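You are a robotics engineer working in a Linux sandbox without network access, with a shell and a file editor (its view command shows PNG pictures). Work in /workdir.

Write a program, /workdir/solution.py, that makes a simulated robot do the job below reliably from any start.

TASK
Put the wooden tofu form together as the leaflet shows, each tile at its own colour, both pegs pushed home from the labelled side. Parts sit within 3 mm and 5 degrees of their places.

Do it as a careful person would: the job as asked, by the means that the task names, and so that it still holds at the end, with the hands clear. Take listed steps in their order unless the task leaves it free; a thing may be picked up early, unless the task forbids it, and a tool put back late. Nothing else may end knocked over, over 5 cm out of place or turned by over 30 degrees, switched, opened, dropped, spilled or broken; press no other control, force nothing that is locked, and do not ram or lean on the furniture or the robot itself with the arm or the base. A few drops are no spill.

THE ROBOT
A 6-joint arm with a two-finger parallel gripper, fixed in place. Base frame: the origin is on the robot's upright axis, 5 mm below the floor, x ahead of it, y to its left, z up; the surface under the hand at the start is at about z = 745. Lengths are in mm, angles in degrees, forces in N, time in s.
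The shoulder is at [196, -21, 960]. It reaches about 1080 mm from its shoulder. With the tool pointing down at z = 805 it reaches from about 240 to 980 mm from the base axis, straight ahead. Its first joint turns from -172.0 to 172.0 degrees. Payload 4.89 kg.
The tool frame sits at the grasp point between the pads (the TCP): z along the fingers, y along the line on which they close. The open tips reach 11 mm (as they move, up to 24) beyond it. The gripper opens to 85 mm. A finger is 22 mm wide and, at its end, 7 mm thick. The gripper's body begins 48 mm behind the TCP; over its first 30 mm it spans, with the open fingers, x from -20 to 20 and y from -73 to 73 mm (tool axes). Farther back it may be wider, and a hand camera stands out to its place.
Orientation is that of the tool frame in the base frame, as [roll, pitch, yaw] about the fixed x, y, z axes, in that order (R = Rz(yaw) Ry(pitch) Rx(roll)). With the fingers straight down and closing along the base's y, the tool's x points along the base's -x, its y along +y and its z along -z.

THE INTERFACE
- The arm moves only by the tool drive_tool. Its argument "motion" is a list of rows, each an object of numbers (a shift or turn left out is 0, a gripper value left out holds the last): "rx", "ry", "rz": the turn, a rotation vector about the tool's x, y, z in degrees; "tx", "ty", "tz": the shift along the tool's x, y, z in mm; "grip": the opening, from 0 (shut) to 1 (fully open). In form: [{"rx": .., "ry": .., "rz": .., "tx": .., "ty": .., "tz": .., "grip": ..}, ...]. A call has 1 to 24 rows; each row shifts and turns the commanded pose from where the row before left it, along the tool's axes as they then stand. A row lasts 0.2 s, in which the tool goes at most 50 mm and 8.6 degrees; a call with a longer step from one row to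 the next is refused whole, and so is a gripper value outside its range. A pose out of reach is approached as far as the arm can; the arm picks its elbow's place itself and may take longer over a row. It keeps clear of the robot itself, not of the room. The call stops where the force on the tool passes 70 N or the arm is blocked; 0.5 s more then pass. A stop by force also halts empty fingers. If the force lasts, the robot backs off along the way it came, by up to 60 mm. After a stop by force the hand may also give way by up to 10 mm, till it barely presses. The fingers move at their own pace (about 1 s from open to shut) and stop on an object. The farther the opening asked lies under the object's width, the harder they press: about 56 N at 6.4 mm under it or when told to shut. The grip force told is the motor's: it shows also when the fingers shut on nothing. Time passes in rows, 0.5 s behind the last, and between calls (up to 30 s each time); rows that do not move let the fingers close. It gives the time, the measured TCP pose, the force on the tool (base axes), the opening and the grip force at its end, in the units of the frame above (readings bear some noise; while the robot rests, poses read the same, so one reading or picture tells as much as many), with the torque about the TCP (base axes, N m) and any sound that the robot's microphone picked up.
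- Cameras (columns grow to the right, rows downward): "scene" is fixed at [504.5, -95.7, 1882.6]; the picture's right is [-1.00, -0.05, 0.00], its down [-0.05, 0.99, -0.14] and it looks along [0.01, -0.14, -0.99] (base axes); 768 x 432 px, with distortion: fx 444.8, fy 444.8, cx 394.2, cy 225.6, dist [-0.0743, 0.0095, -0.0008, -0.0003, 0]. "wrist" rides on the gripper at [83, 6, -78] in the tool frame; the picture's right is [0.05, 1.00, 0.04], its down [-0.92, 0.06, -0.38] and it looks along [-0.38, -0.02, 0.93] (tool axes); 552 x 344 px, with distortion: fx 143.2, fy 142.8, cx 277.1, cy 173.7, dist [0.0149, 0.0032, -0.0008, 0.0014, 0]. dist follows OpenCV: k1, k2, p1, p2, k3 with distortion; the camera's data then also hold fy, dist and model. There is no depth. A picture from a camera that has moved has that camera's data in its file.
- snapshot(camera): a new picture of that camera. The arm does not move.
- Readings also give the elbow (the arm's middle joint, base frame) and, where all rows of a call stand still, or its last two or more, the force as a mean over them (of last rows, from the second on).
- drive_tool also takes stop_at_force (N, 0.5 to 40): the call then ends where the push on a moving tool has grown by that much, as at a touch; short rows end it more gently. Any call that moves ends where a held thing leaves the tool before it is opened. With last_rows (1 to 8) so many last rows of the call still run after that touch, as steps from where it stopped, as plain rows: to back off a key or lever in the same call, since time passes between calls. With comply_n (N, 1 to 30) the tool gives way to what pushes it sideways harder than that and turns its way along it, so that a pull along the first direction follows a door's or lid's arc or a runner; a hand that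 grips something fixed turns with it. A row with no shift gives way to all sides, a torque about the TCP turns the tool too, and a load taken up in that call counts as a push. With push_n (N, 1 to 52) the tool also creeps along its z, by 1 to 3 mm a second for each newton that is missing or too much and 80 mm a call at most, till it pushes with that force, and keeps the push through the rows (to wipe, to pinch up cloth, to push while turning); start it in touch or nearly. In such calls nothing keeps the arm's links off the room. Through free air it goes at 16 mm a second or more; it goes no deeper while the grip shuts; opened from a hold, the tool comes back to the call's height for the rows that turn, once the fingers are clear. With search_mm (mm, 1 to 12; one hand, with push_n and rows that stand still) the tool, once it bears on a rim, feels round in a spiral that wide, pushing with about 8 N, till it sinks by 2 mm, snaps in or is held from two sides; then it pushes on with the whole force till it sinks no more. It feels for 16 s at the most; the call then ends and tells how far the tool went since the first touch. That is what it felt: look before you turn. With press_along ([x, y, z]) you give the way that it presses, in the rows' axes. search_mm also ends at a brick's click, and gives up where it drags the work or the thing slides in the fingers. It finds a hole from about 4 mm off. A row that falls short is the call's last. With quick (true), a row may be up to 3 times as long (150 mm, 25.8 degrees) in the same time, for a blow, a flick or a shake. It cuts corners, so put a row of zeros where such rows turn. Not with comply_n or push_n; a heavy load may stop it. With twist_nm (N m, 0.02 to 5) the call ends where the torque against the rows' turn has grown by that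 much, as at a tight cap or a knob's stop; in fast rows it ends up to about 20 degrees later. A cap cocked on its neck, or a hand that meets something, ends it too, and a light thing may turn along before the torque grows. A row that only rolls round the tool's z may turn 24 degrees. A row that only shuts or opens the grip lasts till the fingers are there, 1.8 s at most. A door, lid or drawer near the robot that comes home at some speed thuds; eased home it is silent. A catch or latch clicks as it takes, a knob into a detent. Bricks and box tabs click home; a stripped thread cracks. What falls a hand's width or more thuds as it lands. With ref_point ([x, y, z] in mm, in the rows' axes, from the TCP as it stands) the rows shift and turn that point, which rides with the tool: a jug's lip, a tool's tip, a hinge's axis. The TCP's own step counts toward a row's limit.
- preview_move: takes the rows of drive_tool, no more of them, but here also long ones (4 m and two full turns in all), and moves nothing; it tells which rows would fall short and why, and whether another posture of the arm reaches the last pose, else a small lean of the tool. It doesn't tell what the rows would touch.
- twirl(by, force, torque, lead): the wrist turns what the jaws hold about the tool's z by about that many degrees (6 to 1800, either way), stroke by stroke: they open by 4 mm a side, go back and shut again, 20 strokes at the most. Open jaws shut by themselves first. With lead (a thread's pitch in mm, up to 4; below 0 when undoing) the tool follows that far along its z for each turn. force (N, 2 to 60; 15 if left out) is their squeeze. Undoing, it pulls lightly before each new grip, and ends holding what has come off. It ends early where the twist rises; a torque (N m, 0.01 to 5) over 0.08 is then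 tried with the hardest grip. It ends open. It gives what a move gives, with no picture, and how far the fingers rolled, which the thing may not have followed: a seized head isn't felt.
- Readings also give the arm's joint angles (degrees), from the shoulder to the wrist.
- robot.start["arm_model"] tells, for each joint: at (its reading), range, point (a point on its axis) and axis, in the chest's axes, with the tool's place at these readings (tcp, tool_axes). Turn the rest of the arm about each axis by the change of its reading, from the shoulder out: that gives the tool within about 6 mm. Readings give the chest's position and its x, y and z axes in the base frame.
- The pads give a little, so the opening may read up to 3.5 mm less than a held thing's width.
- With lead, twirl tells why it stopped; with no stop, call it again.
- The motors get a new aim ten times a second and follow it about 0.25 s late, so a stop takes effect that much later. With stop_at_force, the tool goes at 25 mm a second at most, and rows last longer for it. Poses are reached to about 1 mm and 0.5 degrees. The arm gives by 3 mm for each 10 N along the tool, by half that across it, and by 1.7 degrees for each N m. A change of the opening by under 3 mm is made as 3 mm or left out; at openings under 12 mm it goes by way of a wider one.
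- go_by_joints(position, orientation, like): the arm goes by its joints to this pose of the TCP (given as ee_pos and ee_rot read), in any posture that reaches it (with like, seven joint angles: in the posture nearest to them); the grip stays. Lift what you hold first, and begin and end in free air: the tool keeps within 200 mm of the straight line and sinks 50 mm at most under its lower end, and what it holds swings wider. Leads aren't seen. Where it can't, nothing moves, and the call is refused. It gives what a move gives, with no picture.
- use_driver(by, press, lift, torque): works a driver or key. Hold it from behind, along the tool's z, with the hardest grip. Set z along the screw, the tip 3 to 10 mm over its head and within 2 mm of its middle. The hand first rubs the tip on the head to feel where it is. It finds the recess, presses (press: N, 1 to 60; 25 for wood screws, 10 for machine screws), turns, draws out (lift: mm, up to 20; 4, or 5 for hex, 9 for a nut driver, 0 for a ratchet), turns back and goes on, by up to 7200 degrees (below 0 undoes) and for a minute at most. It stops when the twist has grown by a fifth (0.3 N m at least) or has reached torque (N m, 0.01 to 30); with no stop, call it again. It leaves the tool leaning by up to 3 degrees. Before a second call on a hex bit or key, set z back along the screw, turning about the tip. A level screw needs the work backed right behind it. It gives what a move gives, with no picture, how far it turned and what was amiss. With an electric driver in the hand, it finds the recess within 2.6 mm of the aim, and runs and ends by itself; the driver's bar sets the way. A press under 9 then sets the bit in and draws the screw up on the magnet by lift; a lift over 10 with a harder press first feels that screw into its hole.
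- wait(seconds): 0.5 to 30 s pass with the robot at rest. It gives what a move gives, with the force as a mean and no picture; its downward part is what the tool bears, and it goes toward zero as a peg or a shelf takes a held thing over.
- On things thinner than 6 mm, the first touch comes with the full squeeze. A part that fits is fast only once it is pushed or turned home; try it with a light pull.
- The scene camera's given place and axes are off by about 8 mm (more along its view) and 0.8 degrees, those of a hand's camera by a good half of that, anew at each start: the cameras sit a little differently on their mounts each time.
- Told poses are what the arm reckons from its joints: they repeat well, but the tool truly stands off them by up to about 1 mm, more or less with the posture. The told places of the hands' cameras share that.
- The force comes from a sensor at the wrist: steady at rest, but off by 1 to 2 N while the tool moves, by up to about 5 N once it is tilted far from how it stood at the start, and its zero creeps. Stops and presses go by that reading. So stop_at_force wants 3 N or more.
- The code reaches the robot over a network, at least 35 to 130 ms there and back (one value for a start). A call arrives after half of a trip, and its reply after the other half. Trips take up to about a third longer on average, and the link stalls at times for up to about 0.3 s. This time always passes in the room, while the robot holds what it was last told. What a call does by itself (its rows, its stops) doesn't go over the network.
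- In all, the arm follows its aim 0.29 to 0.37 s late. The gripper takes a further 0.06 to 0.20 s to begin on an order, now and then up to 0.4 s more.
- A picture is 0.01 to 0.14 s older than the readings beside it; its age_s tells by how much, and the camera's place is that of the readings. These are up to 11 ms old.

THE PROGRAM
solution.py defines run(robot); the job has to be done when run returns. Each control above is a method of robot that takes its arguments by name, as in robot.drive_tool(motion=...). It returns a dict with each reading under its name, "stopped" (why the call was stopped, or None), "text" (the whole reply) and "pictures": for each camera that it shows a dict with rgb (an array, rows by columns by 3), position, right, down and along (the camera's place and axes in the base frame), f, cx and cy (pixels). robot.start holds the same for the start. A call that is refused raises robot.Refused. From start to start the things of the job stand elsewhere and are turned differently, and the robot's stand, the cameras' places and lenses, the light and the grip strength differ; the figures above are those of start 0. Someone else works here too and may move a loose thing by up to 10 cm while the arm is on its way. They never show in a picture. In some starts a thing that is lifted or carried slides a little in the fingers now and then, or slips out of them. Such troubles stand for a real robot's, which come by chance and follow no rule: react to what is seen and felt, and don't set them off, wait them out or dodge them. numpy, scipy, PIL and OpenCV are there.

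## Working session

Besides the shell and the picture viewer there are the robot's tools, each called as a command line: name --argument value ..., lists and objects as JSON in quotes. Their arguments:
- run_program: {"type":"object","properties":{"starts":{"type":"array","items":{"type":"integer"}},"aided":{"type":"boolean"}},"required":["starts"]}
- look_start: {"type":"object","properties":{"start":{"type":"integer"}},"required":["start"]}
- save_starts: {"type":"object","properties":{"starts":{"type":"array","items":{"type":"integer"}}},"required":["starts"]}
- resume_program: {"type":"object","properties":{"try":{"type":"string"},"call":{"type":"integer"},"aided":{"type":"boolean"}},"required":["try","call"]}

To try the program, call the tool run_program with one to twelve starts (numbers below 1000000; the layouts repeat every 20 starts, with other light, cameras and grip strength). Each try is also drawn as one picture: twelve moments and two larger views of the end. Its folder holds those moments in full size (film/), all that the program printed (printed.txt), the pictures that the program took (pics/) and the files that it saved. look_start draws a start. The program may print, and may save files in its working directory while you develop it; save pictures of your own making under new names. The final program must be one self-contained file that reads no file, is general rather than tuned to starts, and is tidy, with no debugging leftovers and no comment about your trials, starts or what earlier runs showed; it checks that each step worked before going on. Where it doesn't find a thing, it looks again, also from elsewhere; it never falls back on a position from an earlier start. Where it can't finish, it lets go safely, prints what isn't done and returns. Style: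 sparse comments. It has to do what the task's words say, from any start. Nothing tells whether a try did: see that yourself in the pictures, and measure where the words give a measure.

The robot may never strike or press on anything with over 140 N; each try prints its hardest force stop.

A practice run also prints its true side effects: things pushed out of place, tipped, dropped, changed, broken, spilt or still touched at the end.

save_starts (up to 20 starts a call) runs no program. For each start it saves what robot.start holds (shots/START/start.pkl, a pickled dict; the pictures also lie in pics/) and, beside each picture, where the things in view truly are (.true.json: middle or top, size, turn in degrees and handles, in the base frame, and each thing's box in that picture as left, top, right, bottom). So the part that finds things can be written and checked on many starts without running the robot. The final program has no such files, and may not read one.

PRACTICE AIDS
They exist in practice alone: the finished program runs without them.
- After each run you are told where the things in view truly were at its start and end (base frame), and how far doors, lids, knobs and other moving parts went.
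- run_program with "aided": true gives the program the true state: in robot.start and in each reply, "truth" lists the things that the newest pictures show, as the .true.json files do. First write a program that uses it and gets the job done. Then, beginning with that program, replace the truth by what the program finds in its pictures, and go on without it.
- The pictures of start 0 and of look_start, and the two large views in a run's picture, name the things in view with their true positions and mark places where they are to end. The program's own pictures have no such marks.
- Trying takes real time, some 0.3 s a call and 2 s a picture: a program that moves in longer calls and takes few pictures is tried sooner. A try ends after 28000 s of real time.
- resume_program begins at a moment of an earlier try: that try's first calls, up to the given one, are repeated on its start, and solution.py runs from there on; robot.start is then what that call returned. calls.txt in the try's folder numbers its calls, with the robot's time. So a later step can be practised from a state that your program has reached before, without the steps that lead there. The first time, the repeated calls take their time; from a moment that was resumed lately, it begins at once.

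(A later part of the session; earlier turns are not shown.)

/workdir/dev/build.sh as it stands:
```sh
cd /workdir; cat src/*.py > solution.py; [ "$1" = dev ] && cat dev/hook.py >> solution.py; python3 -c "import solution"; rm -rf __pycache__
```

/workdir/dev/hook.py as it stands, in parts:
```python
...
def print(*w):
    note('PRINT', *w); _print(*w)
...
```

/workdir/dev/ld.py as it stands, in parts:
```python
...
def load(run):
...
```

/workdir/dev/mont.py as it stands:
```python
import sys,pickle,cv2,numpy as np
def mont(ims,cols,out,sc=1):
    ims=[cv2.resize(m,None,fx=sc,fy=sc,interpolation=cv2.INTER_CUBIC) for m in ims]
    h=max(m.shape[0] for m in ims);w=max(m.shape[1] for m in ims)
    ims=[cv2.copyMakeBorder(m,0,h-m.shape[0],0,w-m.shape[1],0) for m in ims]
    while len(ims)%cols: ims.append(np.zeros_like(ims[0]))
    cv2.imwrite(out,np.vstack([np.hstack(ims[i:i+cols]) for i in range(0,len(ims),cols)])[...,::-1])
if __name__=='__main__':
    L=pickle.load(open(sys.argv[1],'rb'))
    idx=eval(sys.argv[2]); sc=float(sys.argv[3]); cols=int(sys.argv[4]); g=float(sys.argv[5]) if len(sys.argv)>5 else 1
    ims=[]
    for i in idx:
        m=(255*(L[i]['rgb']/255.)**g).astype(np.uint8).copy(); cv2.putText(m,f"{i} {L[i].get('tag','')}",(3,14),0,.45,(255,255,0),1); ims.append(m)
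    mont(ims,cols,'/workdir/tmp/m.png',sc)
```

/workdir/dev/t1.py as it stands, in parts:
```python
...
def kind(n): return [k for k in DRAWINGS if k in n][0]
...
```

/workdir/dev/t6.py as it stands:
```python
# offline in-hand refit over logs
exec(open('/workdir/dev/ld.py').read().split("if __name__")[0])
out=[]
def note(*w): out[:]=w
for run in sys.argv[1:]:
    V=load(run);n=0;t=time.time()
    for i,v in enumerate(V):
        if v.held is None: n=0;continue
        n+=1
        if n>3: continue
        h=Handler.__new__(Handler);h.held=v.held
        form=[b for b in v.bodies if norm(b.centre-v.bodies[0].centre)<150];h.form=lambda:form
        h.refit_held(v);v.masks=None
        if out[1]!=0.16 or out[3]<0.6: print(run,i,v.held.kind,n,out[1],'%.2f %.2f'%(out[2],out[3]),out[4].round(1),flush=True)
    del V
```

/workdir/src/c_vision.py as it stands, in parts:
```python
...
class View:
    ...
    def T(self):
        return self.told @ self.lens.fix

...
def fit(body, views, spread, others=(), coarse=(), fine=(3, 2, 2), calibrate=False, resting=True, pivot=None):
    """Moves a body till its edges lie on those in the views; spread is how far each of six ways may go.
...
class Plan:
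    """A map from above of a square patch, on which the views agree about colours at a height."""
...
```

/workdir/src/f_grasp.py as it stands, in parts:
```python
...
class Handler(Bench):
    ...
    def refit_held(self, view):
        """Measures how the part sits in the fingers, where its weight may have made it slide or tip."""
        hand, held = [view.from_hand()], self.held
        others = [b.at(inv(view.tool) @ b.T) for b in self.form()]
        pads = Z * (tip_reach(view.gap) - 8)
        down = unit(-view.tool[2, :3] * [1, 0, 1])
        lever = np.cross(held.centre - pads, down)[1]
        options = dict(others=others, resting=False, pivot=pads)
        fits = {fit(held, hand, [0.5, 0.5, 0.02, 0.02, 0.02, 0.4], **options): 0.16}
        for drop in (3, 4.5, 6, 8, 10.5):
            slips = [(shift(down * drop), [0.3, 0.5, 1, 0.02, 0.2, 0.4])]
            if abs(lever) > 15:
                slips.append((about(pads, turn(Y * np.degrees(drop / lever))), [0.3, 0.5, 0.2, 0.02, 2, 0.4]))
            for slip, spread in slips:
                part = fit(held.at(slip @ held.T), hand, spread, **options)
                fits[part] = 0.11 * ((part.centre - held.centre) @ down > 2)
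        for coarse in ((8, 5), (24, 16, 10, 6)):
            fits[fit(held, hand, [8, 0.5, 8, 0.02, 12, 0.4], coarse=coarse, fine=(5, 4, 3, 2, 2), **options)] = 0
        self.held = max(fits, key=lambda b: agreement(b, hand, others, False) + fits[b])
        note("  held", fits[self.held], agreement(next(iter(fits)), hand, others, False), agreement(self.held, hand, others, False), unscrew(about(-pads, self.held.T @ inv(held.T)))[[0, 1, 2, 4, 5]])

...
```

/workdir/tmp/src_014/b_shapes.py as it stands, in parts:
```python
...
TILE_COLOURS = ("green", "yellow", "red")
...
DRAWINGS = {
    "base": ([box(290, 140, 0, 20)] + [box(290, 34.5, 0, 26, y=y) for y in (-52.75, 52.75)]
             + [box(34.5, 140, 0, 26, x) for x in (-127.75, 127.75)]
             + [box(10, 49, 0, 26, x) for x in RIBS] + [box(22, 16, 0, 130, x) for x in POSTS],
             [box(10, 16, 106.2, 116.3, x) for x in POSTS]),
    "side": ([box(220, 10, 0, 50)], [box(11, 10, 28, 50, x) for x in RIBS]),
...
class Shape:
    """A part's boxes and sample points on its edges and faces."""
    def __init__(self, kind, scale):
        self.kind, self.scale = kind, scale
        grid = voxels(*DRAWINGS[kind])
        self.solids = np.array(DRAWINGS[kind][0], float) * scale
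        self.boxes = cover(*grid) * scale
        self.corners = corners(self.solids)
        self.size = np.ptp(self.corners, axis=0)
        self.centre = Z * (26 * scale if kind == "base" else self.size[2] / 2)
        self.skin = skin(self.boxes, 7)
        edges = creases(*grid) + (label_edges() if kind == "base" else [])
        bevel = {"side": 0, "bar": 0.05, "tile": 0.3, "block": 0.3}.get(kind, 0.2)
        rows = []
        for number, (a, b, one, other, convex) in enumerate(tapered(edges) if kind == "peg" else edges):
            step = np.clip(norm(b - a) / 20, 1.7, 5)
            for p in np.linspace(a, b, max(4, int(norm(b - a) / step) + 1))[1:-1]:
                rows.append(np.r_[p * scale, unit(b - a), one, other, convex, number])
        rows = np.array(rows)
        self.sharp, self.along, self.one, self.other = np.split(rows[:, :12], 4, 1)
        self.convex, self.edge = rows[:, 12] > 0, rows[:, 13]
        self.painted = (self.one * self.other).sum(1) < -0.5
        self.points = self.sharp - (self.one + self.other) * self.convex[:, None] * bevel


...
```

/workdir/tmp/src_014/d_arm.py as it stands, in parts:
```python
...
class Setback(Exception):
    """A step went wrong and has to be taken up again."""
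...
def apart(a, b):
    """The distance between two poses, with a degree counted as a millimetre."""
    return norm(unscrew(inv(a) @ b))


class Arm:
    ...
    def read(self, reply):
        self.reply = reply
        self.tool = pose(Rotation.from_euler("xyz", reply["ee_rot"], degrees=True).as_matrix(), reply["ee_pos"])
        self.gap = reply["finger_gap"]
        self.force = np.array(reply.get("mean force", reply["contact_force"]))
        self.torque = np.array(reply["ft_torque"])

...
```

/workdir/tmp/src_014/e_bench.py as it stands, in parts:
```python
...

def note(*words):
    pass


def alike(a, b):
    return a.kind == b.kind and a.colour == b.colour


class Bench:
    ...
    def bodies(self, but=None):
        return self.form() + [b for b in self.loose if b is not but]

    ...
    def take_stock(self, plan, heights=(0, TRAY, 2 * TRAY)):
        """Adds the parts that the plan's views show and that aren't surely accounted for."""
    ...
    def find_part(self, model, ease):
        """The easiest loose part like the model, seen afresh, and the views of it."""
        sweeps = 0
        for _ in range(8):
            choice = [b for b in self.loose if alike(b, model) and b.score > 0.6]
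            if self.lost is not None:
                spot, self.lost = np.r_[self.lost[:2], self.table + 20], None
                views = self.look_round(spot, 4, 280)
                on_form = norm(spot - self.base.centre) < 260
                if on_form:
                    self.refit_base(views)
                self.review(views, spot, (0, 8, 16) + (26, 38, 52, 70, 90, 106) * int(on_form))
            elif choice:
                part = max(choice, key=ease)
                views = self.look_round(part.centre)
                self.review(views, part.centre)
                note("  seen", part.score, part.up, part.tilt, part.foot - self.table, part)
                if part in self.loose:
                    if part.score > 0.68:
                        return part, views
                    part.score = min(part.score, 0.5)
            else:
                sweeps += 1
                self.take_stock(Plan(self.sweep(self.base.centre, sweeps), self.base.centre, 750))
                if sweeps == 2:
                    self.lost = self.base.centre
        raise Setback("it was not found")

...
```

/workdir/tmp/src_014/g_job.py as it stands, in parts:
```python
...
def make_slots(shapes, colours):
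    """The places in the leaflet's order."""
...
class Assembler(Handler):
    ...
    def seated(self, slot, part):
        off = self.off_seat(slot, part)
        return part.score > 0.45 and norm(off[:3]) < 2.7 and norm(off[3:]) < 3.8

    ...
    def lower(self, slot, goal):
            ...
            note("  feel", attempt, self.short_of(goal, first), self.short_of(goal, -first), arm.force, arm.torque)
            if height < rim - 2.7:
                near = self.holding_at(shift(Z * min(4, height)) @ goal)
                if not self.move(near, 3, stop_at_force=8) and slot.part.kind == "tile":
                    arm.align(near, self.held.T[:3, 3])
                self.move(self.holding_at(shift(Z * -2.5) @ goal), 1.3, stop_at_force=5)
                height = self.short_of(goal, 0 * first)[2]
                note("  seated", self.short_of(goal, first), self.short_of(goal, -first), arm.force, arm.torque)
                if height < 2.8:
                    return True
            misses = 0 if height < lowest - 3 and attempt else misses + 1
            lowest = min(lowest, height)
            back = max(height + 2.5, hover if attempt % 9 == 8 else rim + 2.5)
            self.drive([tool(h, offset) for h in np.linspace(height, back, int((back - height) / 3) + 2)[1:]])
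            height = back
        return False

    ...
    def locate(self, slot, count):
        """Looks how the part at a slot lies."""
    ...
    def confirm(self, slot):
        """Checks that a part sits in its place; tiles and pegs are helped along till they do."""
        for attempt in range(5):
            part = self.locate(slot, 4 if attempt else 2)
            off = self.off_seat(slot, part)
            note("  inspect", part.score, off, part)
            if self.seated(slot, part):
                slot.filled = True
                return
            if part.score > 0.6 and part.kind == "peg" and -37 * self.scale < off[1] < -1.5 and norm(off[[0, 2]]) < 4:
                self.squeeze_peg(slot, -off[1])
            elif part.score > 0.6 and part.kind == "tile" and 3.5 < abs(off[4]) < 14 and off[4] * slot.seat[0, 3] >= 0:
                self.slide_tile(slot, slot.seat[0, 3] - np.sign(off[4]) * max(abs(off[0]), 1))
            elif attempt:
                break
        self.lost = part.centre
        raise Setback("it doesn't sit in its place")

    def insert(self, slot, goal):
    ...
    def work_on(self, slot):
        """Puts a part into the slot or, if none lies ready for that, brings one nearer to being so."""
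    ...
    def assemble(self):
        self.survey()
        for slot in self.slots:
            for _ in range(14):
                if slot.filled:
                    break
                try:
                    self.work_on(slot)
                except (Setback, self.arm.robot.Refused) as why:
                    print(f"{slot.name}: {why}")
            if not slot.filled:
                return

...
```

View /workdir/tmp/o.png

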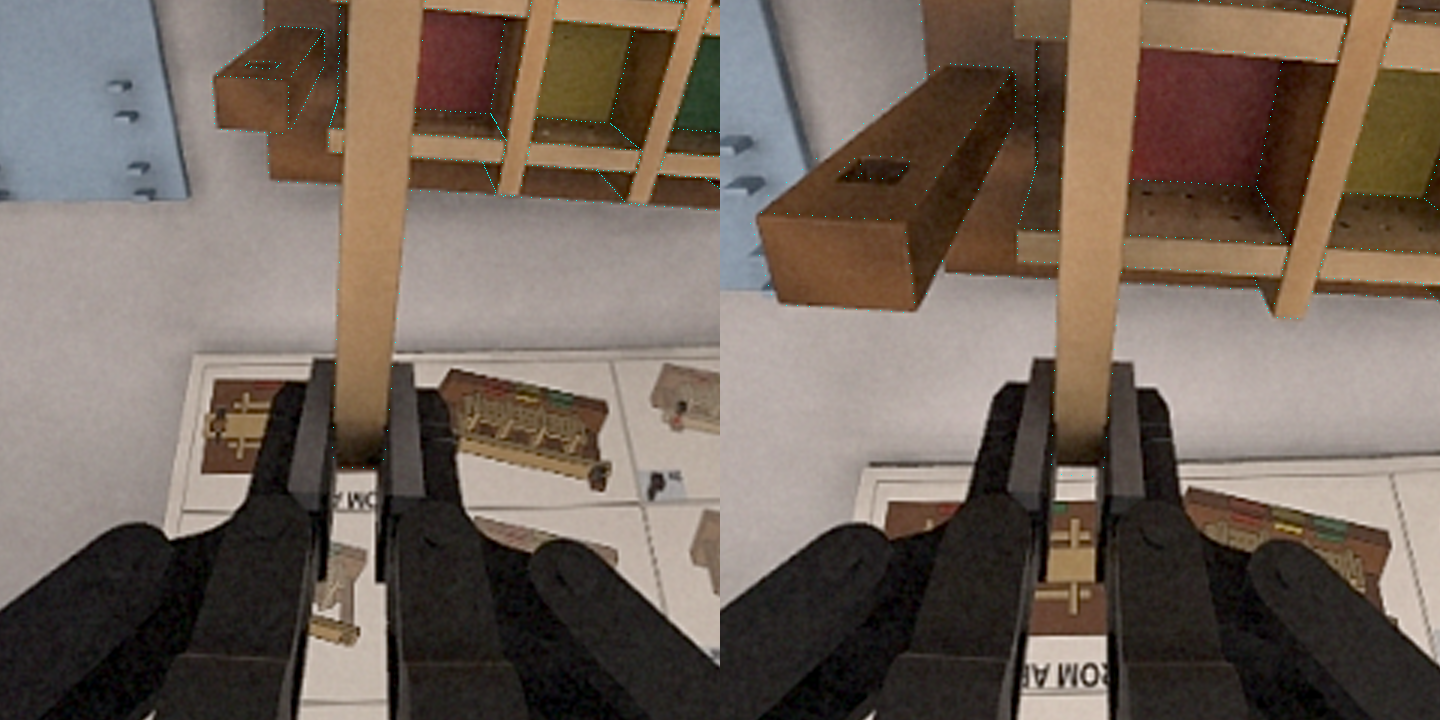

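```bash
cd /workdir && cat > dev/ed.py <<'E'
def sub(f,a,b):
    import glob
    f=glob.glob(f'/workdir/src/{f}*')[0] if '/' not in f else f
    s=open(f).read(); assert s.count(a)==1,(f,s.count(a),a); open(f,'w').write(s.replace(a,b))
E
python3 - <<'E'
exec(open('dev/ed.py').read())
sub('b','{"side": 0, "bar": 0.05,','{"side": 0, "bar": 0.05, "cross": 0.1,')
sub('f','''                fits[part] = 0.11 * ((part.centre - held.centre) @ down > 2)
''','''                if (part.centre - held.centre) @ down > 2:
                    fits[part] = 0.11
''')
sub('f','''            fits[fit(held, hand, [8, 0.5, 8, 0.02, 12, 0.4], coarse=coarse, fine=(5, 4, 3, 2, 2), **options)] = 0
''','''            part = fit(held, hand, [8, 0.5, 8, 0.02, 12, 0.4], coarse=coarse, fine=(5, 4, 3, 2, 2), **options)
            if apart(part.T, held.T) > 4:
                fits[part] = 0
''')
sub('g','''                if height < 2.8:
''','''                if height < 2.8 or max(height, lowest) < 9:
''')
sub('g','''        self.lost = part.centre
''','''        self.lost = part.centre
        self.loose += [part] * (part.score > 0.45)
'''.replace('self.loose += [part] * (part.score > 0.45)','if part.score > 0.45:\n            self.loose.append(part)'))
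sub('g','''            for _ in range(14):
                if slot.filled:
                    break
                try:
                    self.work_on(slot)
                except (Setback, self.arm.robot.Refused) as why:
                    print(f"{slot.name}: {why}")
''','''            tries = 0
            while tries < 14 and not slot.filled:
                tries += 1
                try:
                    self.work_on(slot)
                except (Setback, self.arm.robot.Refused) as why:
                    print(f"{slot.name}: {why}")
                    tries += 6 * isinstance(why, Missing)
''')
sub('e','raise Setback("it was not found")','raise Missing("it was not found")')
sub('e','''def note(*words):''','''class Missing(Setback):
    pass


def note(*words):''')
E
cat dev/t4.py
cat > dev/t7.py <<'E'
# offline: stock-taking on the survey, and every inspection (also with the slot's neighbour as an empty control)
exec(open('/workdir/dev/ld.py').read().split("if __name__")[0])
import re
def note(*w): pass
def cmp(b,truth):
    tr=[t for t in truth if b.kind in t['name']]
    return min([norm(t['centre']-b.centre) for t in tr]+[99])
for run in sys.argv[1:]:
    V=load(run);N=open(os.path.dirname(os.path.dirname(V[0].file))+'/notes.txt').read()
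    k=next(i for i,v in enumerate(V) if v.bodies)
    j=Assembler.__new__(Assembler);j.base=V[k].bodies[0];j.table=j.base.foot;j.loose=[];j.held=None
    j.shapes={c:Shape(c,j.scale) for c in DRAWINGS};j.slots=make_slots(j.shapes,TILE_COLOURS)
    t=time.time();j.take_stock(Plan(V[k-18:k],j.base.centre,750))
    tr=[t for v in V[k-18:k] for t in v.truth]
    print(run,len(j.loose),*[f"{b.kind[:2]}{b.score*100:.0f}"+('' if cmp(b,tr)<3 else f'!{cmp(b,tr):.0f}') for b in j.loose],'%.0fs'%(time.time()-t))
    for v in V: v.masks=None
    res=[]
    for m in list(re.finditer(r'p(\d+)   inspect',N))[:15]:
        i=int(m.group(1));v=V[i];j.base=v.bodies[0];n=0
        for s in j.slots:
            s.filled=any(alike(b,s.part) and norm(b.T[:3,3]-(j.base.T@s.seat)[:3,3])<1 for b in v.bodies[1:]);n+=s.filled
        j.loose=v.bodies[1+n:];j.look_round=lambda *a:V[i-1:i+1]
        p=j.locate(j.slots[n],2);j.slots[n].filled=True
        r=f"{p.kind[:2]}{p.score*100:.0f}"+'!'*(not j.seated(j.slots[n],p))
        if n<14:
            q=j.locate(j.slots[n+1],2);r+=f"({q.kind[:2]}{q.score*100:.0f}{'!'*int(j.seated(j.slots[n+1],q))})"
        res.append(r)
        for v in V: v.masks=None
    print('   ',*res,flush=True)
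E
(python3 dev/t7.py 014_start1 014_start2 014_start3 012_start8 012_start5 > tmp/a.txt 2>&1 &) ; time python3 dev/t7.py 014_start5 014_start7 014_start10 012_start9 012_start35 > tmp/b.txt 2>&1; sleep 10; cat tmp/a.txt tmp/b.txt;  python3 dev/t6.py 014_start1 014_start2 014_start3 012_start3 | grep cross
```

```text
# offline check of stock-taking and refine on logged runs:  t4.py RUN...
exec(open('dev/ld.py').read().split("if __name__")[0])
import re
def err(b,truth):
    tr=[t for t in truth if b.kind in t['name']]
    if not tr: return 99,99,None
    t=min(tr,key=lambda t:norm(t['centre']-b.centre));return norm(t['centre']-b.centre),b.tilt-min(t['tilt'],180-t['tilt']),t
def job(V):
    j=Assembler.__new__(Assembler);i=[k for k,v in enumerate(V) if v.bodies][0]
    j.base=V[i].bodies[0];j.table=j.base.foot;j.shapes={k:Shape(k,j.scale) for k in DRAWINGS};j.slots=[];j.loose=[];j.held=None;return j,i
if __name__=='__main__':
  for r in sys.argv[1:]:
    V=None;V=load(r);j,i=job(V);views=V[i-17:i];V[0].lens.hue=Lens().hue;V[0].lens.learn(V[:11])
    t=time.time();j.take_stock(Plan(views,j.base.centre,750))
    print(r,round(time.time()-t),len(j.loose),' '.join(f"{b.kind[:2]}{b.score*100:.0f}"+('' if err(b,V[i].truth)[0]<4 and b.up[2]==1 else f'(!{err(b,V[i].truth)[0]:.0f})') for b in j.loose))
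    out=[]
    for l in open(sorted(glob.glob(f'runs/{r}*'))[0]+'/notes.txt'):
        if 'pre-grasp' in l:
            k=int(l.split()[1][1:]);u=V[k];b=min([b for b in V[k-1].bodies[1:]],key=lambda b:b.distance(u.tool[None,:3,3]+u.tool[:3,2]*15-Z*35))
            O=[o for o in V[k-1].bodies if o is not b];n=refine(b,V[k-2:k],O);e=err(n,V[k-1].truth);m=refine(n,V[k-2:k+1],O,(4,3));f=err(m,u.truth)
            out.append(f"{b.kind[:2]}{n.score*100:.0f}"+('' if e[0]<2 and abs(e[1])<2.5 else f'(!{e[0]:.1f},{e[1]:.0f})')+('' if f[0]<2 and abs(f[1])<2.5 else f'[!{f[0]:.1f},{f[1]:.0f}]'))
    print('    ',' '.join(out))
014_start1 15 ba98 si98 si98 cr93 cr89 cr88 cr83 bl97 bl99 bl96 pe100 pe100 ti100 ti88 ti99 9s
    si86(si0) si90(ti0) ti90(ti0) ti88(ti0) ti95(cr10) cr86(cr22) cr81(cr14) cr84(cr13) cr78(bl8) bl79(bl9) bl85(bl13)
014_start2 15 ba86 si95 si92 bl98 bl95 bl92 pe94 pe97 ti91 ti89 ti92 cr81 cr78 cr74 cr76 14s
    si79(si5) si83(ti0) ti97(ti0) ti97(ti0) ti94(cr23) cr92(cr20) cr91(cr16) cr74(cr9) cr84(bl0) bl76(bl3) bl76(bl10)
014_start5 15 ba97 si93 si94 cr95 cr96 cr92 cr92 bl98 bl97 bl94 pe100 pe100 ti99 ti94 ti94 9s
    si90(si0) si96(ti0) ti97(ti0) ti98(ti0) ti97(cr21) cr94(cr28) cr88(cr19) cr92(cr19) cr93(bl3) bl91(bl3) bl69(bl14)
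014_start7 15 ba99 si98 si96 cr96 cr93 cr90 cr91 bl98 bl99 bl100 pe100 pe100 ti96 ti96 ti99 9s
    si94(si0) si94(ti0) ti89(ti0) ti95(ti0) ti94(cr19) cr91(cr14) cr92(cr33) cr83(cr17) cr90(bl0) bl82(bl0) bl89(bl3)
014_start1 69 cross 1 0.11 0.55 0.76 [ 0.2  0.1  4.7 -0.   0.2]
014_start1 83 cross 1 0.11 0.60 0.83 [ 0.2  0.2  0.  -5.4  0. ]
014_start1 84 cross 2 0 0.73 0.92 [ 0.5 -0.1 -1.5 -5.2 -0.2]
014_start2 80 cross 1 0.11 0.72 0.85 [ 0.1  0.1  0.  -2.4 -0.2]
014_start3 87 cross 2 0.11 0.76 0.88 [ 0.4 -0.   0.  -3.4 -0. ]bash:  4373 Killed                     python3 dev/t7.py 014_start5 014_start7 014_start10 012_start9 012_start35 > tmp/b.txt 2>&1

real	0m41.155s
user	0m35.645s
sys	0m1.946s
```

```bash
cd /workdir && for s in 1 2 3 5 7; do echo "== $s"; awk '/cross board$/{c++} /press block$/{c=9} c==3||c==4' runs/014_start$s/notes.txt | grep "feel\|seated\|plan" | tail -8 | cut -c1-150; done
```

```text
== 1
777s p90   feel 19 [-0.04 1.15 18.18] [-0.06 1.22 15.35] [1.2 0.5 0.9] [-0.12 0.06 -0.09]
780s p90   seated [-0.22 0.02 3.07] [-0.44 0.02 2.68] [-0.4 1.2 -0.1] [-0.04 -0.13 -0.04]
787s p90   feel 20 [ 0.15 0.15 18.14] [-0.07 0.21 15.41] [ 0. 0.3 -0.4] [-0.02 0.01 -0.01]
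790s p90   seated [-0.26 0.6 2.57] [-0.09 0.6 1.87] [-1.1 -0.5 -0.5] [ 0.06 -0.18 -0.03]
806s p94   plan 2.35 25.30 [46.55 0. 44.76] 0.00
848s p97   feel 0 [ 0.61 -0.31 28.3 ] [ 0.54 -0.07 33.44] [0.7 0.7 0.9] [ 0.1 -0.08 -0.01]
858s p97   feel 1 [ 0.16 0.2 18.17] [ 0.08 0.26 15.52] [ 0.4 -0.4 -0.4] [0.06 0.09 0. ]
862s p97   seated [ 0.48 -0.27 0.19] [ 0.4 -0.27 -0.12] [-1.3 1.6 4.8] [-0.03 -0.07 0.02]
== 2
585s p78   plan 2.16 26.50 [50.74 0. 47.39] 0.00
627s p81   feel 0 [ 0.05 0.56 21.66] [ 0.3 0.34 26.89] [-0.4 -0.3 1.9] [ 0.07 -0.04 0.03]
632s p81   feel 1 [-0. 0.01 20.41] [ 0.14 -0.03 18.17] [-0.4 0.4 0.2] [-0.06 -0.1 0.01]
636s p81   seated [0.41 0.33 0.66] [0.44 0.33 1.06] [-0.5 -0.8 0.9] [ 0.12 -0.12 0.01]
653s p85   plan 2.12 26.50 [50.74 0. 47.39] 0.00
699s p88   feel 0 [-0.62 0.4 27.8 ] [-0.72 0.21 32.71] [-1. 0.1 1. ] [-0.02 -0.17 0.04]
708s p88   feel 1 [-0.56 0.41 20.7 ] [-0.67 0.39 18.91] [-1.1 -0.3 0.4] [ 0.01 -0.18 0.03]
712s p88   seated [-0.67 -0.3 0.3 ] [-0.78 -0.31 -0.06] [-1.1 0.3 3.9] [ 0.06 -0.07 0.02]
== 3
592s p77   plan 2.19 25.70 [-47.93 0. 45.63] 0.00
635s p80   feel 0 [-0.68 0.46 26.55] [-0.87 0.22 31.82] [-0.4 -0.1 -0.2] [-0.01 -0.06 0.01]
641s p80   feel 1 [ 0. 0.76 18.35] [-0.19 0.73 16.32] [0.3 0.4 0.6] [-0.06 0.04 0. ]
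644s p80   seated [0.48 0.46 0.24] [0.18 0.46 0.23] [-0.5 0.2 0.4] [-0.04 -0.08 0. ]
661s p84   plan 2.16 25.70 [-47.93 0. 45.63] 0.00
703s p87   feel 0 [-0.01 -0.25 21.12] [-0.24 -0.45 25.91] [0.5 0.4 0.2] [-0.08 0.06 -0.01]
712s p87   feel 1 [-0.03 0.36 17.89] [ 0.24 0.29 15.17] [-0.4 0.9 0.3] [-0.16 -0.06 0.01]
715s p87   seated [-0.14 0.02 2.37] [0.13 0.02 2.29] [ 0.3 0.3 -0.1] [-0.07 0. 0. ]
== 5
587s p76   plan 2.29 26.35 [50.24 0. 47.08] 0.00
633s p79   feel 0 [-0.46 0.13 20.66] [-0.55 0.18 18.37] [ 0.4 -0.4 -0.4] [0.04 0.05 0.01]
637s p79   seated [ 0.13 -0.01 0.68] [ 0.04 -0.01 0.12] [ 0.2 -0.5 0.2] [0.04 0.03 0.01]
652s p83   plan 2.30 26.35 [50.24 0. 47.08] 0.00
699s p86   feel 0 [ 0.42 -0.07 20.5 ] [ 0.78 -0.07 19.83] [-0.3 -0.5 -0.9] [0.06 0.01 0.01]
702s p86   seated [ 0.54 -0.15 20.6 ] [ 0.9 -0.14 19.93] [-0.6 -0.5 0.4] [0.08 0.02 0.02]
708s p86   feel 1 [-0.74 0.11 19.46] [-0.93 0.14 17.39] [ 0.2 -0.6 -0.3] [0.08 0.02 0.02]
713s p86   seated [ 0.23 0.01 -0.32] [ 0.05 0.01 -0.44] [-0.1 -0.7 0.1] [ 0.07 -0.04 0.01]
== 7
715s p103   plan 2.31 26.54 [-50.88 0. 47.48] 0.00
755s p106   feel 0 [ 0.43 0.35 19.55] [ 0.58 0.3 16.92] [1. 0.4 0. ] [-0.03 0.12 -0.02]
759s p106   seated [-0.07 -0.04 0. ] [ 0.08 -0.04 -0.09] [0.3 0.5 0.5] [-0.09 0.04 0.01]
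775s p110   plan 2.30 26.54 [50.88 0. 47.48] 0.00
827s p113   feel 0 [ 0.11 -0.72 20.27] [-0.09 -0.8 17.21] [ 0.6 1.2 -0.4] [-0.14 0.08 -0.03]
831s p113   seated [ 0.12 0.2 -0.4 ] [ 0.02 0.19 -0.49] [-0.4 1.6 4. ] [-0.01 0.03 -0.01]
```

```bash
cd /workdir && sh dev/build.sh dev
```

```text
(no output)
```

run_program --starts '[1,3,6,12,13,14]' --aided true

```text
start 1: the program ran to its end; ended at 1155 s after 658 calls; force stops 0; side effects: none; picture: runs/015_start1/film.png
truly, at the start (base frame, mm): mould base middle [487.0, -431.0, 807.0], turned -44.0 degrees; mould side middle [338.0, -632.0, 777.0], turned 50.0 degrees; mould side middle [303.0, -602.0, 777.0], turned 50.0 degrees; green pattern tile middle [122.0, -542.0, 752.0], turned -157.0 degrees; press block middle [430.0, -653.0, 773.0], turned -143.0 degrees; yellow pattern tile middle [760.0, 3.0, 767.0], turned 9.0 degrees; press block middle [735.0, -78.0, 781.0], turned -118.0 degrees; red pattern tile middle [197.0, -424.0, 752.0], turned 67.0 degrees; press block middle [659.0, -126.0, 781.0], turned -83.0 degrees; cross board middle [842.0, -126.0, 774.0], turned 39.0 degrees; cross board middle [816.0, -94.0, 774.0], turned 64.0 degrees; cross board middle [741.0, -208.0, 774.0], turned 39.0 degrees; cross board middle [715.0, -176.0, 774.0], turned 39.0 degrees; press bar middle [245.0, -564.0, 761.0], turned 59.0 degrees; locking peg middle [690.0, 45.0, 755.0], turned -86.0 degrees; locking peg middle [555.0, -159.0, 755.0], turned -57.0 degrees
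truly, at the end (base frame, mm): mould base middle [488.0, -430.0, 807.0], turned -43.0 degrees; mould side middle [469.0, -450.0, 788.0], turned 137.0 degrees; mould side middle [507.0, -410.0, 788.0], turned 137.0 degrees; press block middle [448.0, -392.0, 803.0], turned -43.0 degrees; press block middle [529.0, -468.0, 803.0], turned -43.0 degrees; press block middle [488.0, -430.0, 803.0], turned 47.0 degrees; cross board middle [508.0, -449.0, 791.0], turned -133.0 degrees; cross board middle [427.0, -373.0, 791.0], turned -133.0 degrees; cross board middle [468.0, -411.0, 791.0], turned -133.0 degrees; cross board middle [549.0, -487.0, 791.0], turned -133.0 degrees; press bar middle [488.0, -430.0, 837.0], turned 137.0 degrees; locking peg middle [402.0, -347.0, 854.0], turned -43.0 degrees; locking peg middle [576.0, -509.0, 854.0], turned -43.0 degrees; mould leaflet middle [736.0, -631.0, 879.0], turned -126.0 degrees; mould bar board middle [278.0, -581.0, 756.0], turned -130.0 degrees; mould tile board middle [736.0, -99.0, 756.0], turned -141.0 degrees
press bar: it is no longer where it was
The tofu form is put together.
filled 15 real 1016 cpu 35

start 3: the program ran to its end; ended at 1100 s after 618 calls; force stops 0; side effects: none; picture: runs/015_start3/film.png
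truly, at the start (base frame, mm): mould base middle [676.0, -311.0, 802.0], turned -140.0 degrees; mould side middle [853.0, -41.0, 770.0], turned 44.0 degrees; mould side middle [819.0, -6.0, 770.0], turned 44.0 degrees; green pattern tile middle [253.0, -490.0, 744.0], turned 106.0 degrees; press block middle [474.0, -313.0, 766.0], turned -121.0 degrees; yellow pattern tile middle [412.0, -277.0, 744.0], turned 49.0 degrees; press block middle [424.0, -515.0, 774.0], turned 121.0 degrees; red pattern tile middle [321.0, -407.0, 744.0], turned -45.0 degrees; press block middle [375.0, -564.0, 774.0], turned -38.0 degrees; cross board middle [544.0, -522.0, 768.0], turned 32.0 degrees; cross board middle [504.0, -506.0, 768.0], turned 45.0 degrees; cross board middle [438.0, -632.0, 768.0], turned 45.0 degrees; cross board middle [429.0, -600.0, 768.0], turned 36.0 degrees; press bar middle [814.0, 73.0, 754.0], turned -150.0 degrees; locking peg middle [765.0, 139.0, 755.0], turned 33.0 degrees; locking peg middle [604.0, -93.0, 747.0], turned 152.0 degrees
truly, at the end (base frame, mm): mould base middle [674.0, -311.0, 802.0], turned -140.0 degrees; mould side middle [693.0, -333.0, 782.0], turned 40.0 degrees; mould side middle [655.0, -288.0, 782.0], turned 40.0 degrees; green pattern tile middle [719.0, -273.0, 764.0], turned 130.0 degrees; press block middle [474.0, -313.0, 766.0], turned -121.0 degrees; yellow pattern tile middle [674.0, -311.0, 764.0], turned -140.0 degrees; press block middle [424.0, -515.0, 774.0], turned 121.0 degrees; red pattern tile middle [629.0, -349.0, 764.0], turned 40.0 degrees; press block middle [375.0, -564.0, 774.0], turned -38.0 degrees; cross board middle [696.0, -292.0, 785.0], turned -49.0 degrees; cross board middle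 [740.0, -254.0, 785.0], turned -50.0 degrees; cross board middle [438.0, -632.0, 768.0], turned 45.0 degrees; cross board middle [652.0, -329.0, 785.0], turned -50.0 degrees; press bar middle [814.0, 73.0, 754.0], turned -150.0 degrees; locking peg middle [765.0, 139.0, 755.0], turned 33.0 degrees; locking peg middle [604.0, -93.0, 747.0], turned 152.0 degrees
cross board: the fingers didn't close on it
cross board: the fingers didn't close on it
cross board: the fingers didn't close on it
cross board: the fingers didn't close on it
cross board: the fingers didn't close on it
cross board: the fingers didn't close on it
cross board: the fingers didn't close on it
cross board: the fingers didn't close on it
cross board: the fingers didn't close on it
cross board: the fingers didn't close on it
cross board: the fingers didn't close on it
cross board: the fingers didn't close on it
cross board: the fingers didn't close on it
cross board: the fingers didn't close on it
Not in place: cross board, press block, press block, press block, press bar, locking peg, locking peg
filled 8 real 822 cpu 35

start 6: the program ran to its end; ended at 1247 s after 691 calls; force stops 0; side effects: none; picture: runs/015_start6/film.png
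truly, at the start (base frame, mm): mould base middle [743.0, -113.0, 798.0], turned -32.0 degrees; mould side middle [958.0, 105.0, 768.0], turned 62.0 degrees; mould side middle [916.0, 128.0, 768.0], turned 62.0 degrees; green pattern tile middle [448.0, -450.0, 757.0], turned -119.0 degrees; press block middle [405.0, -356.0, 764.0], turned -130.0 degrees; yellow pattern tile middle [547.0, -173.0, 742.0], turned 60.0 degrees; press block middle [571.0, -376.0, 771.0], turned -47.0 degrees; red pattern tile middle [484.0, -250.0, 742.0], turned -177.0 degrees; press block middle [512.0, -470.0, 771.0], turned 135.0 degrees; cross board middle [670.0, -402.0, 765.0], turned 61.0 degrees; cross board middle [640.0, -368.0, 765.0], turned 61.0 degrees; cross board middle [604.0, -520.0, 765.0], turned 61.0 degrees; cross board middle [566.0, -499.0, 765.0], turned 61.0 degrees; press bar middle [865.0, 155.0, 751.0], turned -126.0 degrees; locking peg middle [847.0, 263.0, 752.0], turned -79.0 degrees; locking peg middle [746.0, 185.0, 744.0], turned 144.0 degrees
truly, at the end (base frame, mm): mould base middle [747.0, -106.0, 798.0], turned -31.0 degrees; mould side middle [732.0, -131.0, 779.0], turned 149.0 degrees; mould side middle [762.0, -81.0, 779.0], turned -31.0 degrees; press block middle [797.0, -135.0, 794.0], turned 149.0 degrees; press block middle [747.0, -106.0, 794.0], turned -121.0 degrees; press block middle [697.0, -76.0, 794.0], turned 59.0 degrees; cross board middle [772.0, -120.0, 782.0], turned -121.0 degrees; cross board middle [722.0, -91.0, 782.0], turned -121.0 degrees; cross board middle [821.0, -151.0, 782.0], turned 59.0 degrees; cross board middle [672.0, -61.0, 782.0], turned -121.0 degrees; press bar middle [747.0, -106.0, 830.0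], turned 149.0 degrees; locking peg middle [853.0, -168.0, 847.0], turned -31.0 degrees; locking peg middle [642.0, -41.0, 847.0], turned -31.0 degrees; mould leaflet middle [1060.0, -311.0, 868.0], turned -123.0 degrees; mould tile board middle [557.0, -416.0, 745.0], turned -119.0 degrees; mould bar board middle [886.0, 144.0, 745.0], turned -118.0 degrees
locking peg: it doesn't go in
The tofu form is put together.
filled 15 real 1136 cpu 37

start 12: the program ran to its end; ended at 1751 s after 1027 calls; force stops 0; side effects: none; picture: runs/015_start12/film.png
truly, at the start (base frame, mm): mould base middle [652.0, -271.0, 796.0], turned 134.0 degrees; mould side middle [949.0, -16.0, 764.0], turned 58.0 degrees; mould side middle [907.0, 10.0, 764.0], turned 58.0 degrees; green pattern tile middle [220.0, -459.0, 747.0], turned -130.0 degrees; press block middle [590.0, -508.0, 760.0], turned -22.0 degrees; yellow pattern tile middle [389.0, -269.0, 737.0], turned 13.0 degrees; press block middle [367.0, -460.0, 768.0], turned -134.0 degrees; red pattern tile middle [285.0, -354.0, 737.0], turned 129.0 degrees; press block middle [305.0, -521.0, 768.0], turned -169.0 degrees; cross board middle [498.0, -491.0, 761.0], turned 39.0 degrees; cross board middle [451.0, -455.0, 761.0], turned 45.0 degrees; cross board middle [389.0, -579.0, 761.0], turned 39.0 degrees; cross board middle [361.0, -544.0, 761.0], turned 39.0 degrees; press bar middle [880.0, 65.0, 747.0], turned -120.0 degrees; locking peg middle [870.0, 150.0, 748.0], turned 57.0 degrees; locking peg middle [787.0, 28.0, 748.0], turned -60.0 degrees
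truly, at the end (base frame, mm): mould base middle [674.0, -294.0, 796.0], turned 158.0 degrees; mould side middle [685.0, -267.0, 776.0], turned -22.0 degrees; mould side middle [662.0, -322.0, 776.0], turned -22.0 degrees; press block middle [728.0, -317.0, 792.0], turned 158.0 degrees; press block middle [617.0, -272.0, 792.0], turned 68.0 degrees; press block middle [673.0, -295.0, 792.0], turned 158.0 degrees; cross board middle [646.0, -283.0, 779.0], turned 68.0 degrees; cross board middle [701.0, -306.0, 779.0], turned 68.0 degrees; cross board middle [756.0, -329.0, 779.0], turned 67.0 degrees; cross board middle [590.0, -261.0, 779.0], turned 68.0 degrees; press bar middle [674.0, -293.0, 828.0], turned 158.0 degrees; locking peg middle [792.0, -343.0, 846.0], turned 158.0 degrees; locking peg middle [556.0, -247.0, 846.0], turned 158.0 degrees; mould tile board middle [384.0, -462.0, 741.0], turned -141.0 degrees
green tile: it slipped out of the fingers
yellow tile: it slipped out of the fingers
locking peg: it doesn't go in
locking peg: it doesn't sit in its place
locking peg: it slipped out of the fingers
locking peg: it was not found
locking peg: it was not found
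Not in place: locking peg
filled 14 real 1640 cpu 113

start 13: the program ran to its end; ended at 926 s after 517 calls; force stops 0; side effects: none; picture: runs/015_start13/film.png
truly, at the start (base frame, mm): mould base middle [647.0, -357.0, 801.0], turned -57.0 degrees; mould side middle [922.0, -118.0, 767.0], turned 42.0 degrees; mould side middle [875.0, -100.0, 767.0], turned 33.0 degrees; green pattern tile middle [198.0, -520.0, 739.0], turned -32.0 degrees; press block middle [451.0, -459.0, 771.0], turned 171.0 degrees; yellow pattern tile middle [380.0, -368.0, 744.0], turned -9.0 degrees; press block middle [397.0, -569.0, 771.0], turned 54.0 degrees; red pattern tile middle [311.0, -432.0, 748.0], turned 23.0 degrees; press block middle [353.0, -626.0, 771.0], turned 60.0 degrees; cross board middle [519.0, -546.0, 764.0], turned 61.0 degrees; cross board middle [478.0, -523.0, 764.0], turned 61.0 degrees; cross board middle [435.0, -680.0, 764.0], turned 73.0 degrees; cross board middle [404.0, -666.0, 764.0], turned 67.0 degrees; press bar middle [840.0, -43.0, 749.0], turned 34.0 degrees; locking peg middle [845.0, 55.0, 751.0], turned -30.0 degrees; locking peg middle [721.0, -59.0, 751.0], turned -116.0 degrees
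truly, at the end (base frame, mm): mould base middle [647.0, -357.0, 801.0], turned -57.0 degrees; mould side middle [674.0, -340.0, 780.0], turned -57.0 degrees; mould side middle [621.0, -374.0, 780.0], turned -57.0 degrees; green pattern tile middle [613.0, -303.0, 760.0], turned -57.0 degrees; press block middle [451.0, -459.0, 771.0], turned 171.0 degrees; yellow pattern tile middle [647.0, -357.0, 760.0], turned 123.0 degrees; press block middle [397.0, -569.0, 771.0], turned 54.0 degrees; red pattern tile middle [682.0, -410.0, 760.0], turned 123.0 degrees; press block middle [353.0, -626.0, 771.0], turned 60.0 degrees; cross board middle [519.0, -546.0, 764.0], turned 61.0 degrees; cross board middle [478.0, -523.0, 764.0], turned 61.0 degrees; cross board middle [435.0, -680.0, 764.0], turned 73.0 degrees; cross board middle [404.0, -666.0, 764.0], turned 67.0 degrees; press bar middle [839.0, -43.0, 749.0], turned 34.0 degrees; locking peg middle [845.0, 55.0, 751.0], turned -30.0 degrees; locking peg middle [721.0, -59.0, 751.0], turned -116.0 degrees
yellow tile: it slipped out of the fingers
cross board: the fingers met something beside it
cross board: the fingers didn't close on it
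cross board: the fingers didn't close on it
cross board: the fingers didn't close on it
cross board: the fingers didn't close on it
cross board: the fingers didn't close on it
cross board: the fingers didn't close on it
cross board: the fingers didn't close on it
cross board: the fingers didn't close on it
cross board: the fingers didn't close on it
cross board: the fingers didn't close on it
cross board: the fingers didn't close on it
cross board: the fingers didn't close on it
cross board: the fingers didn't close on it
Not in place: cross board, cross board, cross board, cross board, press block, press block, press block, press bar, locking peg, locking peg
filled 5 real 705 cpu 87

start 14: the program ran to its end; ended at 1123 s after 645 calls; force stops 0; side effects: none; picture: runs/015_start14/film.png
truly, at the start (base frame, mm): mould base middle [508.0, -253.0, 815.0], turned -32.0 degrees; mould side middle [724.0, -94.0, 782.0], turned 44.0 degrees; mould side middle [688.0, -57.0, 782.0], turned 44.0 degrees; green pattern tile middle [116.0, -557.0, 767.0], turned 6.0 degrees; press block middle [253.0, -268.0, 778.0], turned 133.0 degrees; yellow pattern tile middle [326.0, -317.0, 755.0], turned 107.0 degrees; press block middle [233.0, -481.0, 786.0], turned 137.0 degrees; red pattern tile middle [180.0, -413.0, 768.0], turned -56.0 degrees; press block middle [199.0, -578.0, 786.0], turned -87.0 degrees; cross board middle [377.0, -461.0, 779.0], turned 66.0 degrees; cross board middle [312.0, -443.0, 779.0], turned 62.0 degrees; cross board middle [316.0, -579.0, 779.0], turned 79.0 degrees; cross board middle [277.0, -559.0, 779.0], turned 64.0 degrees; press bar middle [655.0, -6.0, 765.0], turned 37.0 degrees; locking peg middle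 [669.0, 133.0, 766.0], turned 3.0 degrees; locking peg middle [563.0, 1.0, 766.0], turned -39.0 degrees
truly, at the end (base frame, mm): mould base middle [508.0, -250.0, 815.0], turned -33.0 degrees; mould side middle [491.0, -275.0, 795.0], turned 147.0 degrees; mould side middle [525.0, -223.0, 795.0], turned 147.0 degrees; press block middle [456.0, -216.0, 811.0], turned -123.0 degrees; press block middle [560.0, -283.0, 811.0], turned -123.0 degrees; press block middle [509.0, -249.0, 811.0], turned 57.0 degrees; cross board middle [430.0, -199.0, 798.0], turned -123.0 degrees; cross board middle [482.0, -233.0, 798.0], turned -123.0 degrees; cross board middle [534.0, -266.0, 798.0], turned -123.0 degrees; cross board middle [585.0, -300.0, 798.0], turned -123.0 degrees; press bar middle [509.0, -250.0, 849.0], turned 147.0 degrees; locking peg middle [620.0, -319.0, 867.0], turned -33.0 degrees; locking peg middle [399.0, -177.0, 867.0], turned -33.0 degrees; mould leaflet middle [743.0, -506.0, 881.0], turned -123.0 degrees; mould tile board middle [258.0, -486.0, 759.0], turned -114.0 degrees; mould bar board middle [663.0, -31.0, 759.0], turned -136.0 degrees
The tofu form is put together.
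filled 15 real 989 cpu 33
```

```bash
cd /workdir; grep -m1 -B9 -A7 "didn't close" runs/015_start3/notes.txt | cut -c1-170; grep -m1 -B7 -A8 "met something beside" runs/015_start13/notes.txt | cut -c1-170
```

```text
674s p83   base 0.84 0.89 [ 0.22 -0.36 0.02 -0.03]
674s p83   merits [1.89 1.77]
674s p83   inspect 0.85 [ 0.24 -0.31 -0.2 -0.16 -0.32 -0.28] [vs truth [-0.02 -0.2 0.88] y0.2 t0/0]
674s p83 cross board
680s p85   seen 0.83 [ 0. -0. 1.] 0.00 15.06 [vs truth [ 97.71 349.4 -9.38] y80.4 t0/0]
680s p85   plan 2.16 25.70 [-47.94 0. 45.63] 0.00
690s p86   pre-grasp 0.70 [vs truth [ 99.19 348.74 -9.36] y80.5 t4/0]
695s p86   at grasp [ 0.12 0.45 0.68 0.12 -0.07 -0.19]
696s p86   gap 0.00 9.70 48.70 [-0.82 0.62 -0.42]
700s p86 PRINT cross board: the fingers didn't close on it
700s p86 cross board
708s p88   seen 0.86 [ 0. -0. 1.] 5.74 14.70 [vs truth [100.68 349.81 -9.16] y80.6 t6/0]
708s p88   plan 2.16 25.70 [47.94 0. 45.63] 0.00
720s p89   pre-grasp 0.62 [vs truth [101.58 349.62 -8.98] y80.9 t8/0]
724s p89   at grasp [ 0.73 -0.8 0.17 -0.04 -0.15 -0.16]
726s p89   gap 0.00 9.70 53.40 [-0.25 0.4 -0.18]
730s p89 PRINT cross board: the fingers didn't close on it
493s p68 cross board
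499s p70 stock True cross 0.77 [-0. 0. 1.] [vs truth [245.55 457.03 8.92] y-35.7 t8/0]
499s p70   seen 0.88 [ 0. -0. 1.] 0.00 14.64 [vs truth [265.06 451.13 5.84] y-26.1 t0/0]
499s p70   detour 10.97 58.35 [ 0. -19.22 24.76 -105.7 -105.7 -35.88] [(37.0), (38.0)] [0. 0. 1.] [ 794.97 -315.7 732.14]
534s p71   pre-grasp 0.96 [vs truth [278.11 458.55 1.5 ] y-27.5 t4/0]
539s p71   at grasp [ 2.5 0.11 -4.35 0.11 -0.12 0.07]
539s p71   gap 58.50 51.35 0.10 [-3.2 -0.8 1.3]
542s p71 PRINT cross board: the fingers met something beside it
542s p71 cross board
551s p73   seen 0.83 [-0. 0. 1.] 15.22 12.53 [vs truth [240.31 462.72 7.04] y-28.3 t15/0]
551s p73   plan 2.29 26.48 [-50.68 0. 47.36] 0.00
561s p74   pre-grasp 0.86 [vs truth [240.34 461.68 5.09] y-27.5 t16/0]
565s p74   at grasp [ 0.4 -0.25 0.45 -0.24 -0.21 -0.17]
567s p74   gap 0.00 10.48 54.50 [-1.23 -0.52 1.01]
571s p74 PRINT cross board: the fingers didn't close on it
571s p74 cross board
```

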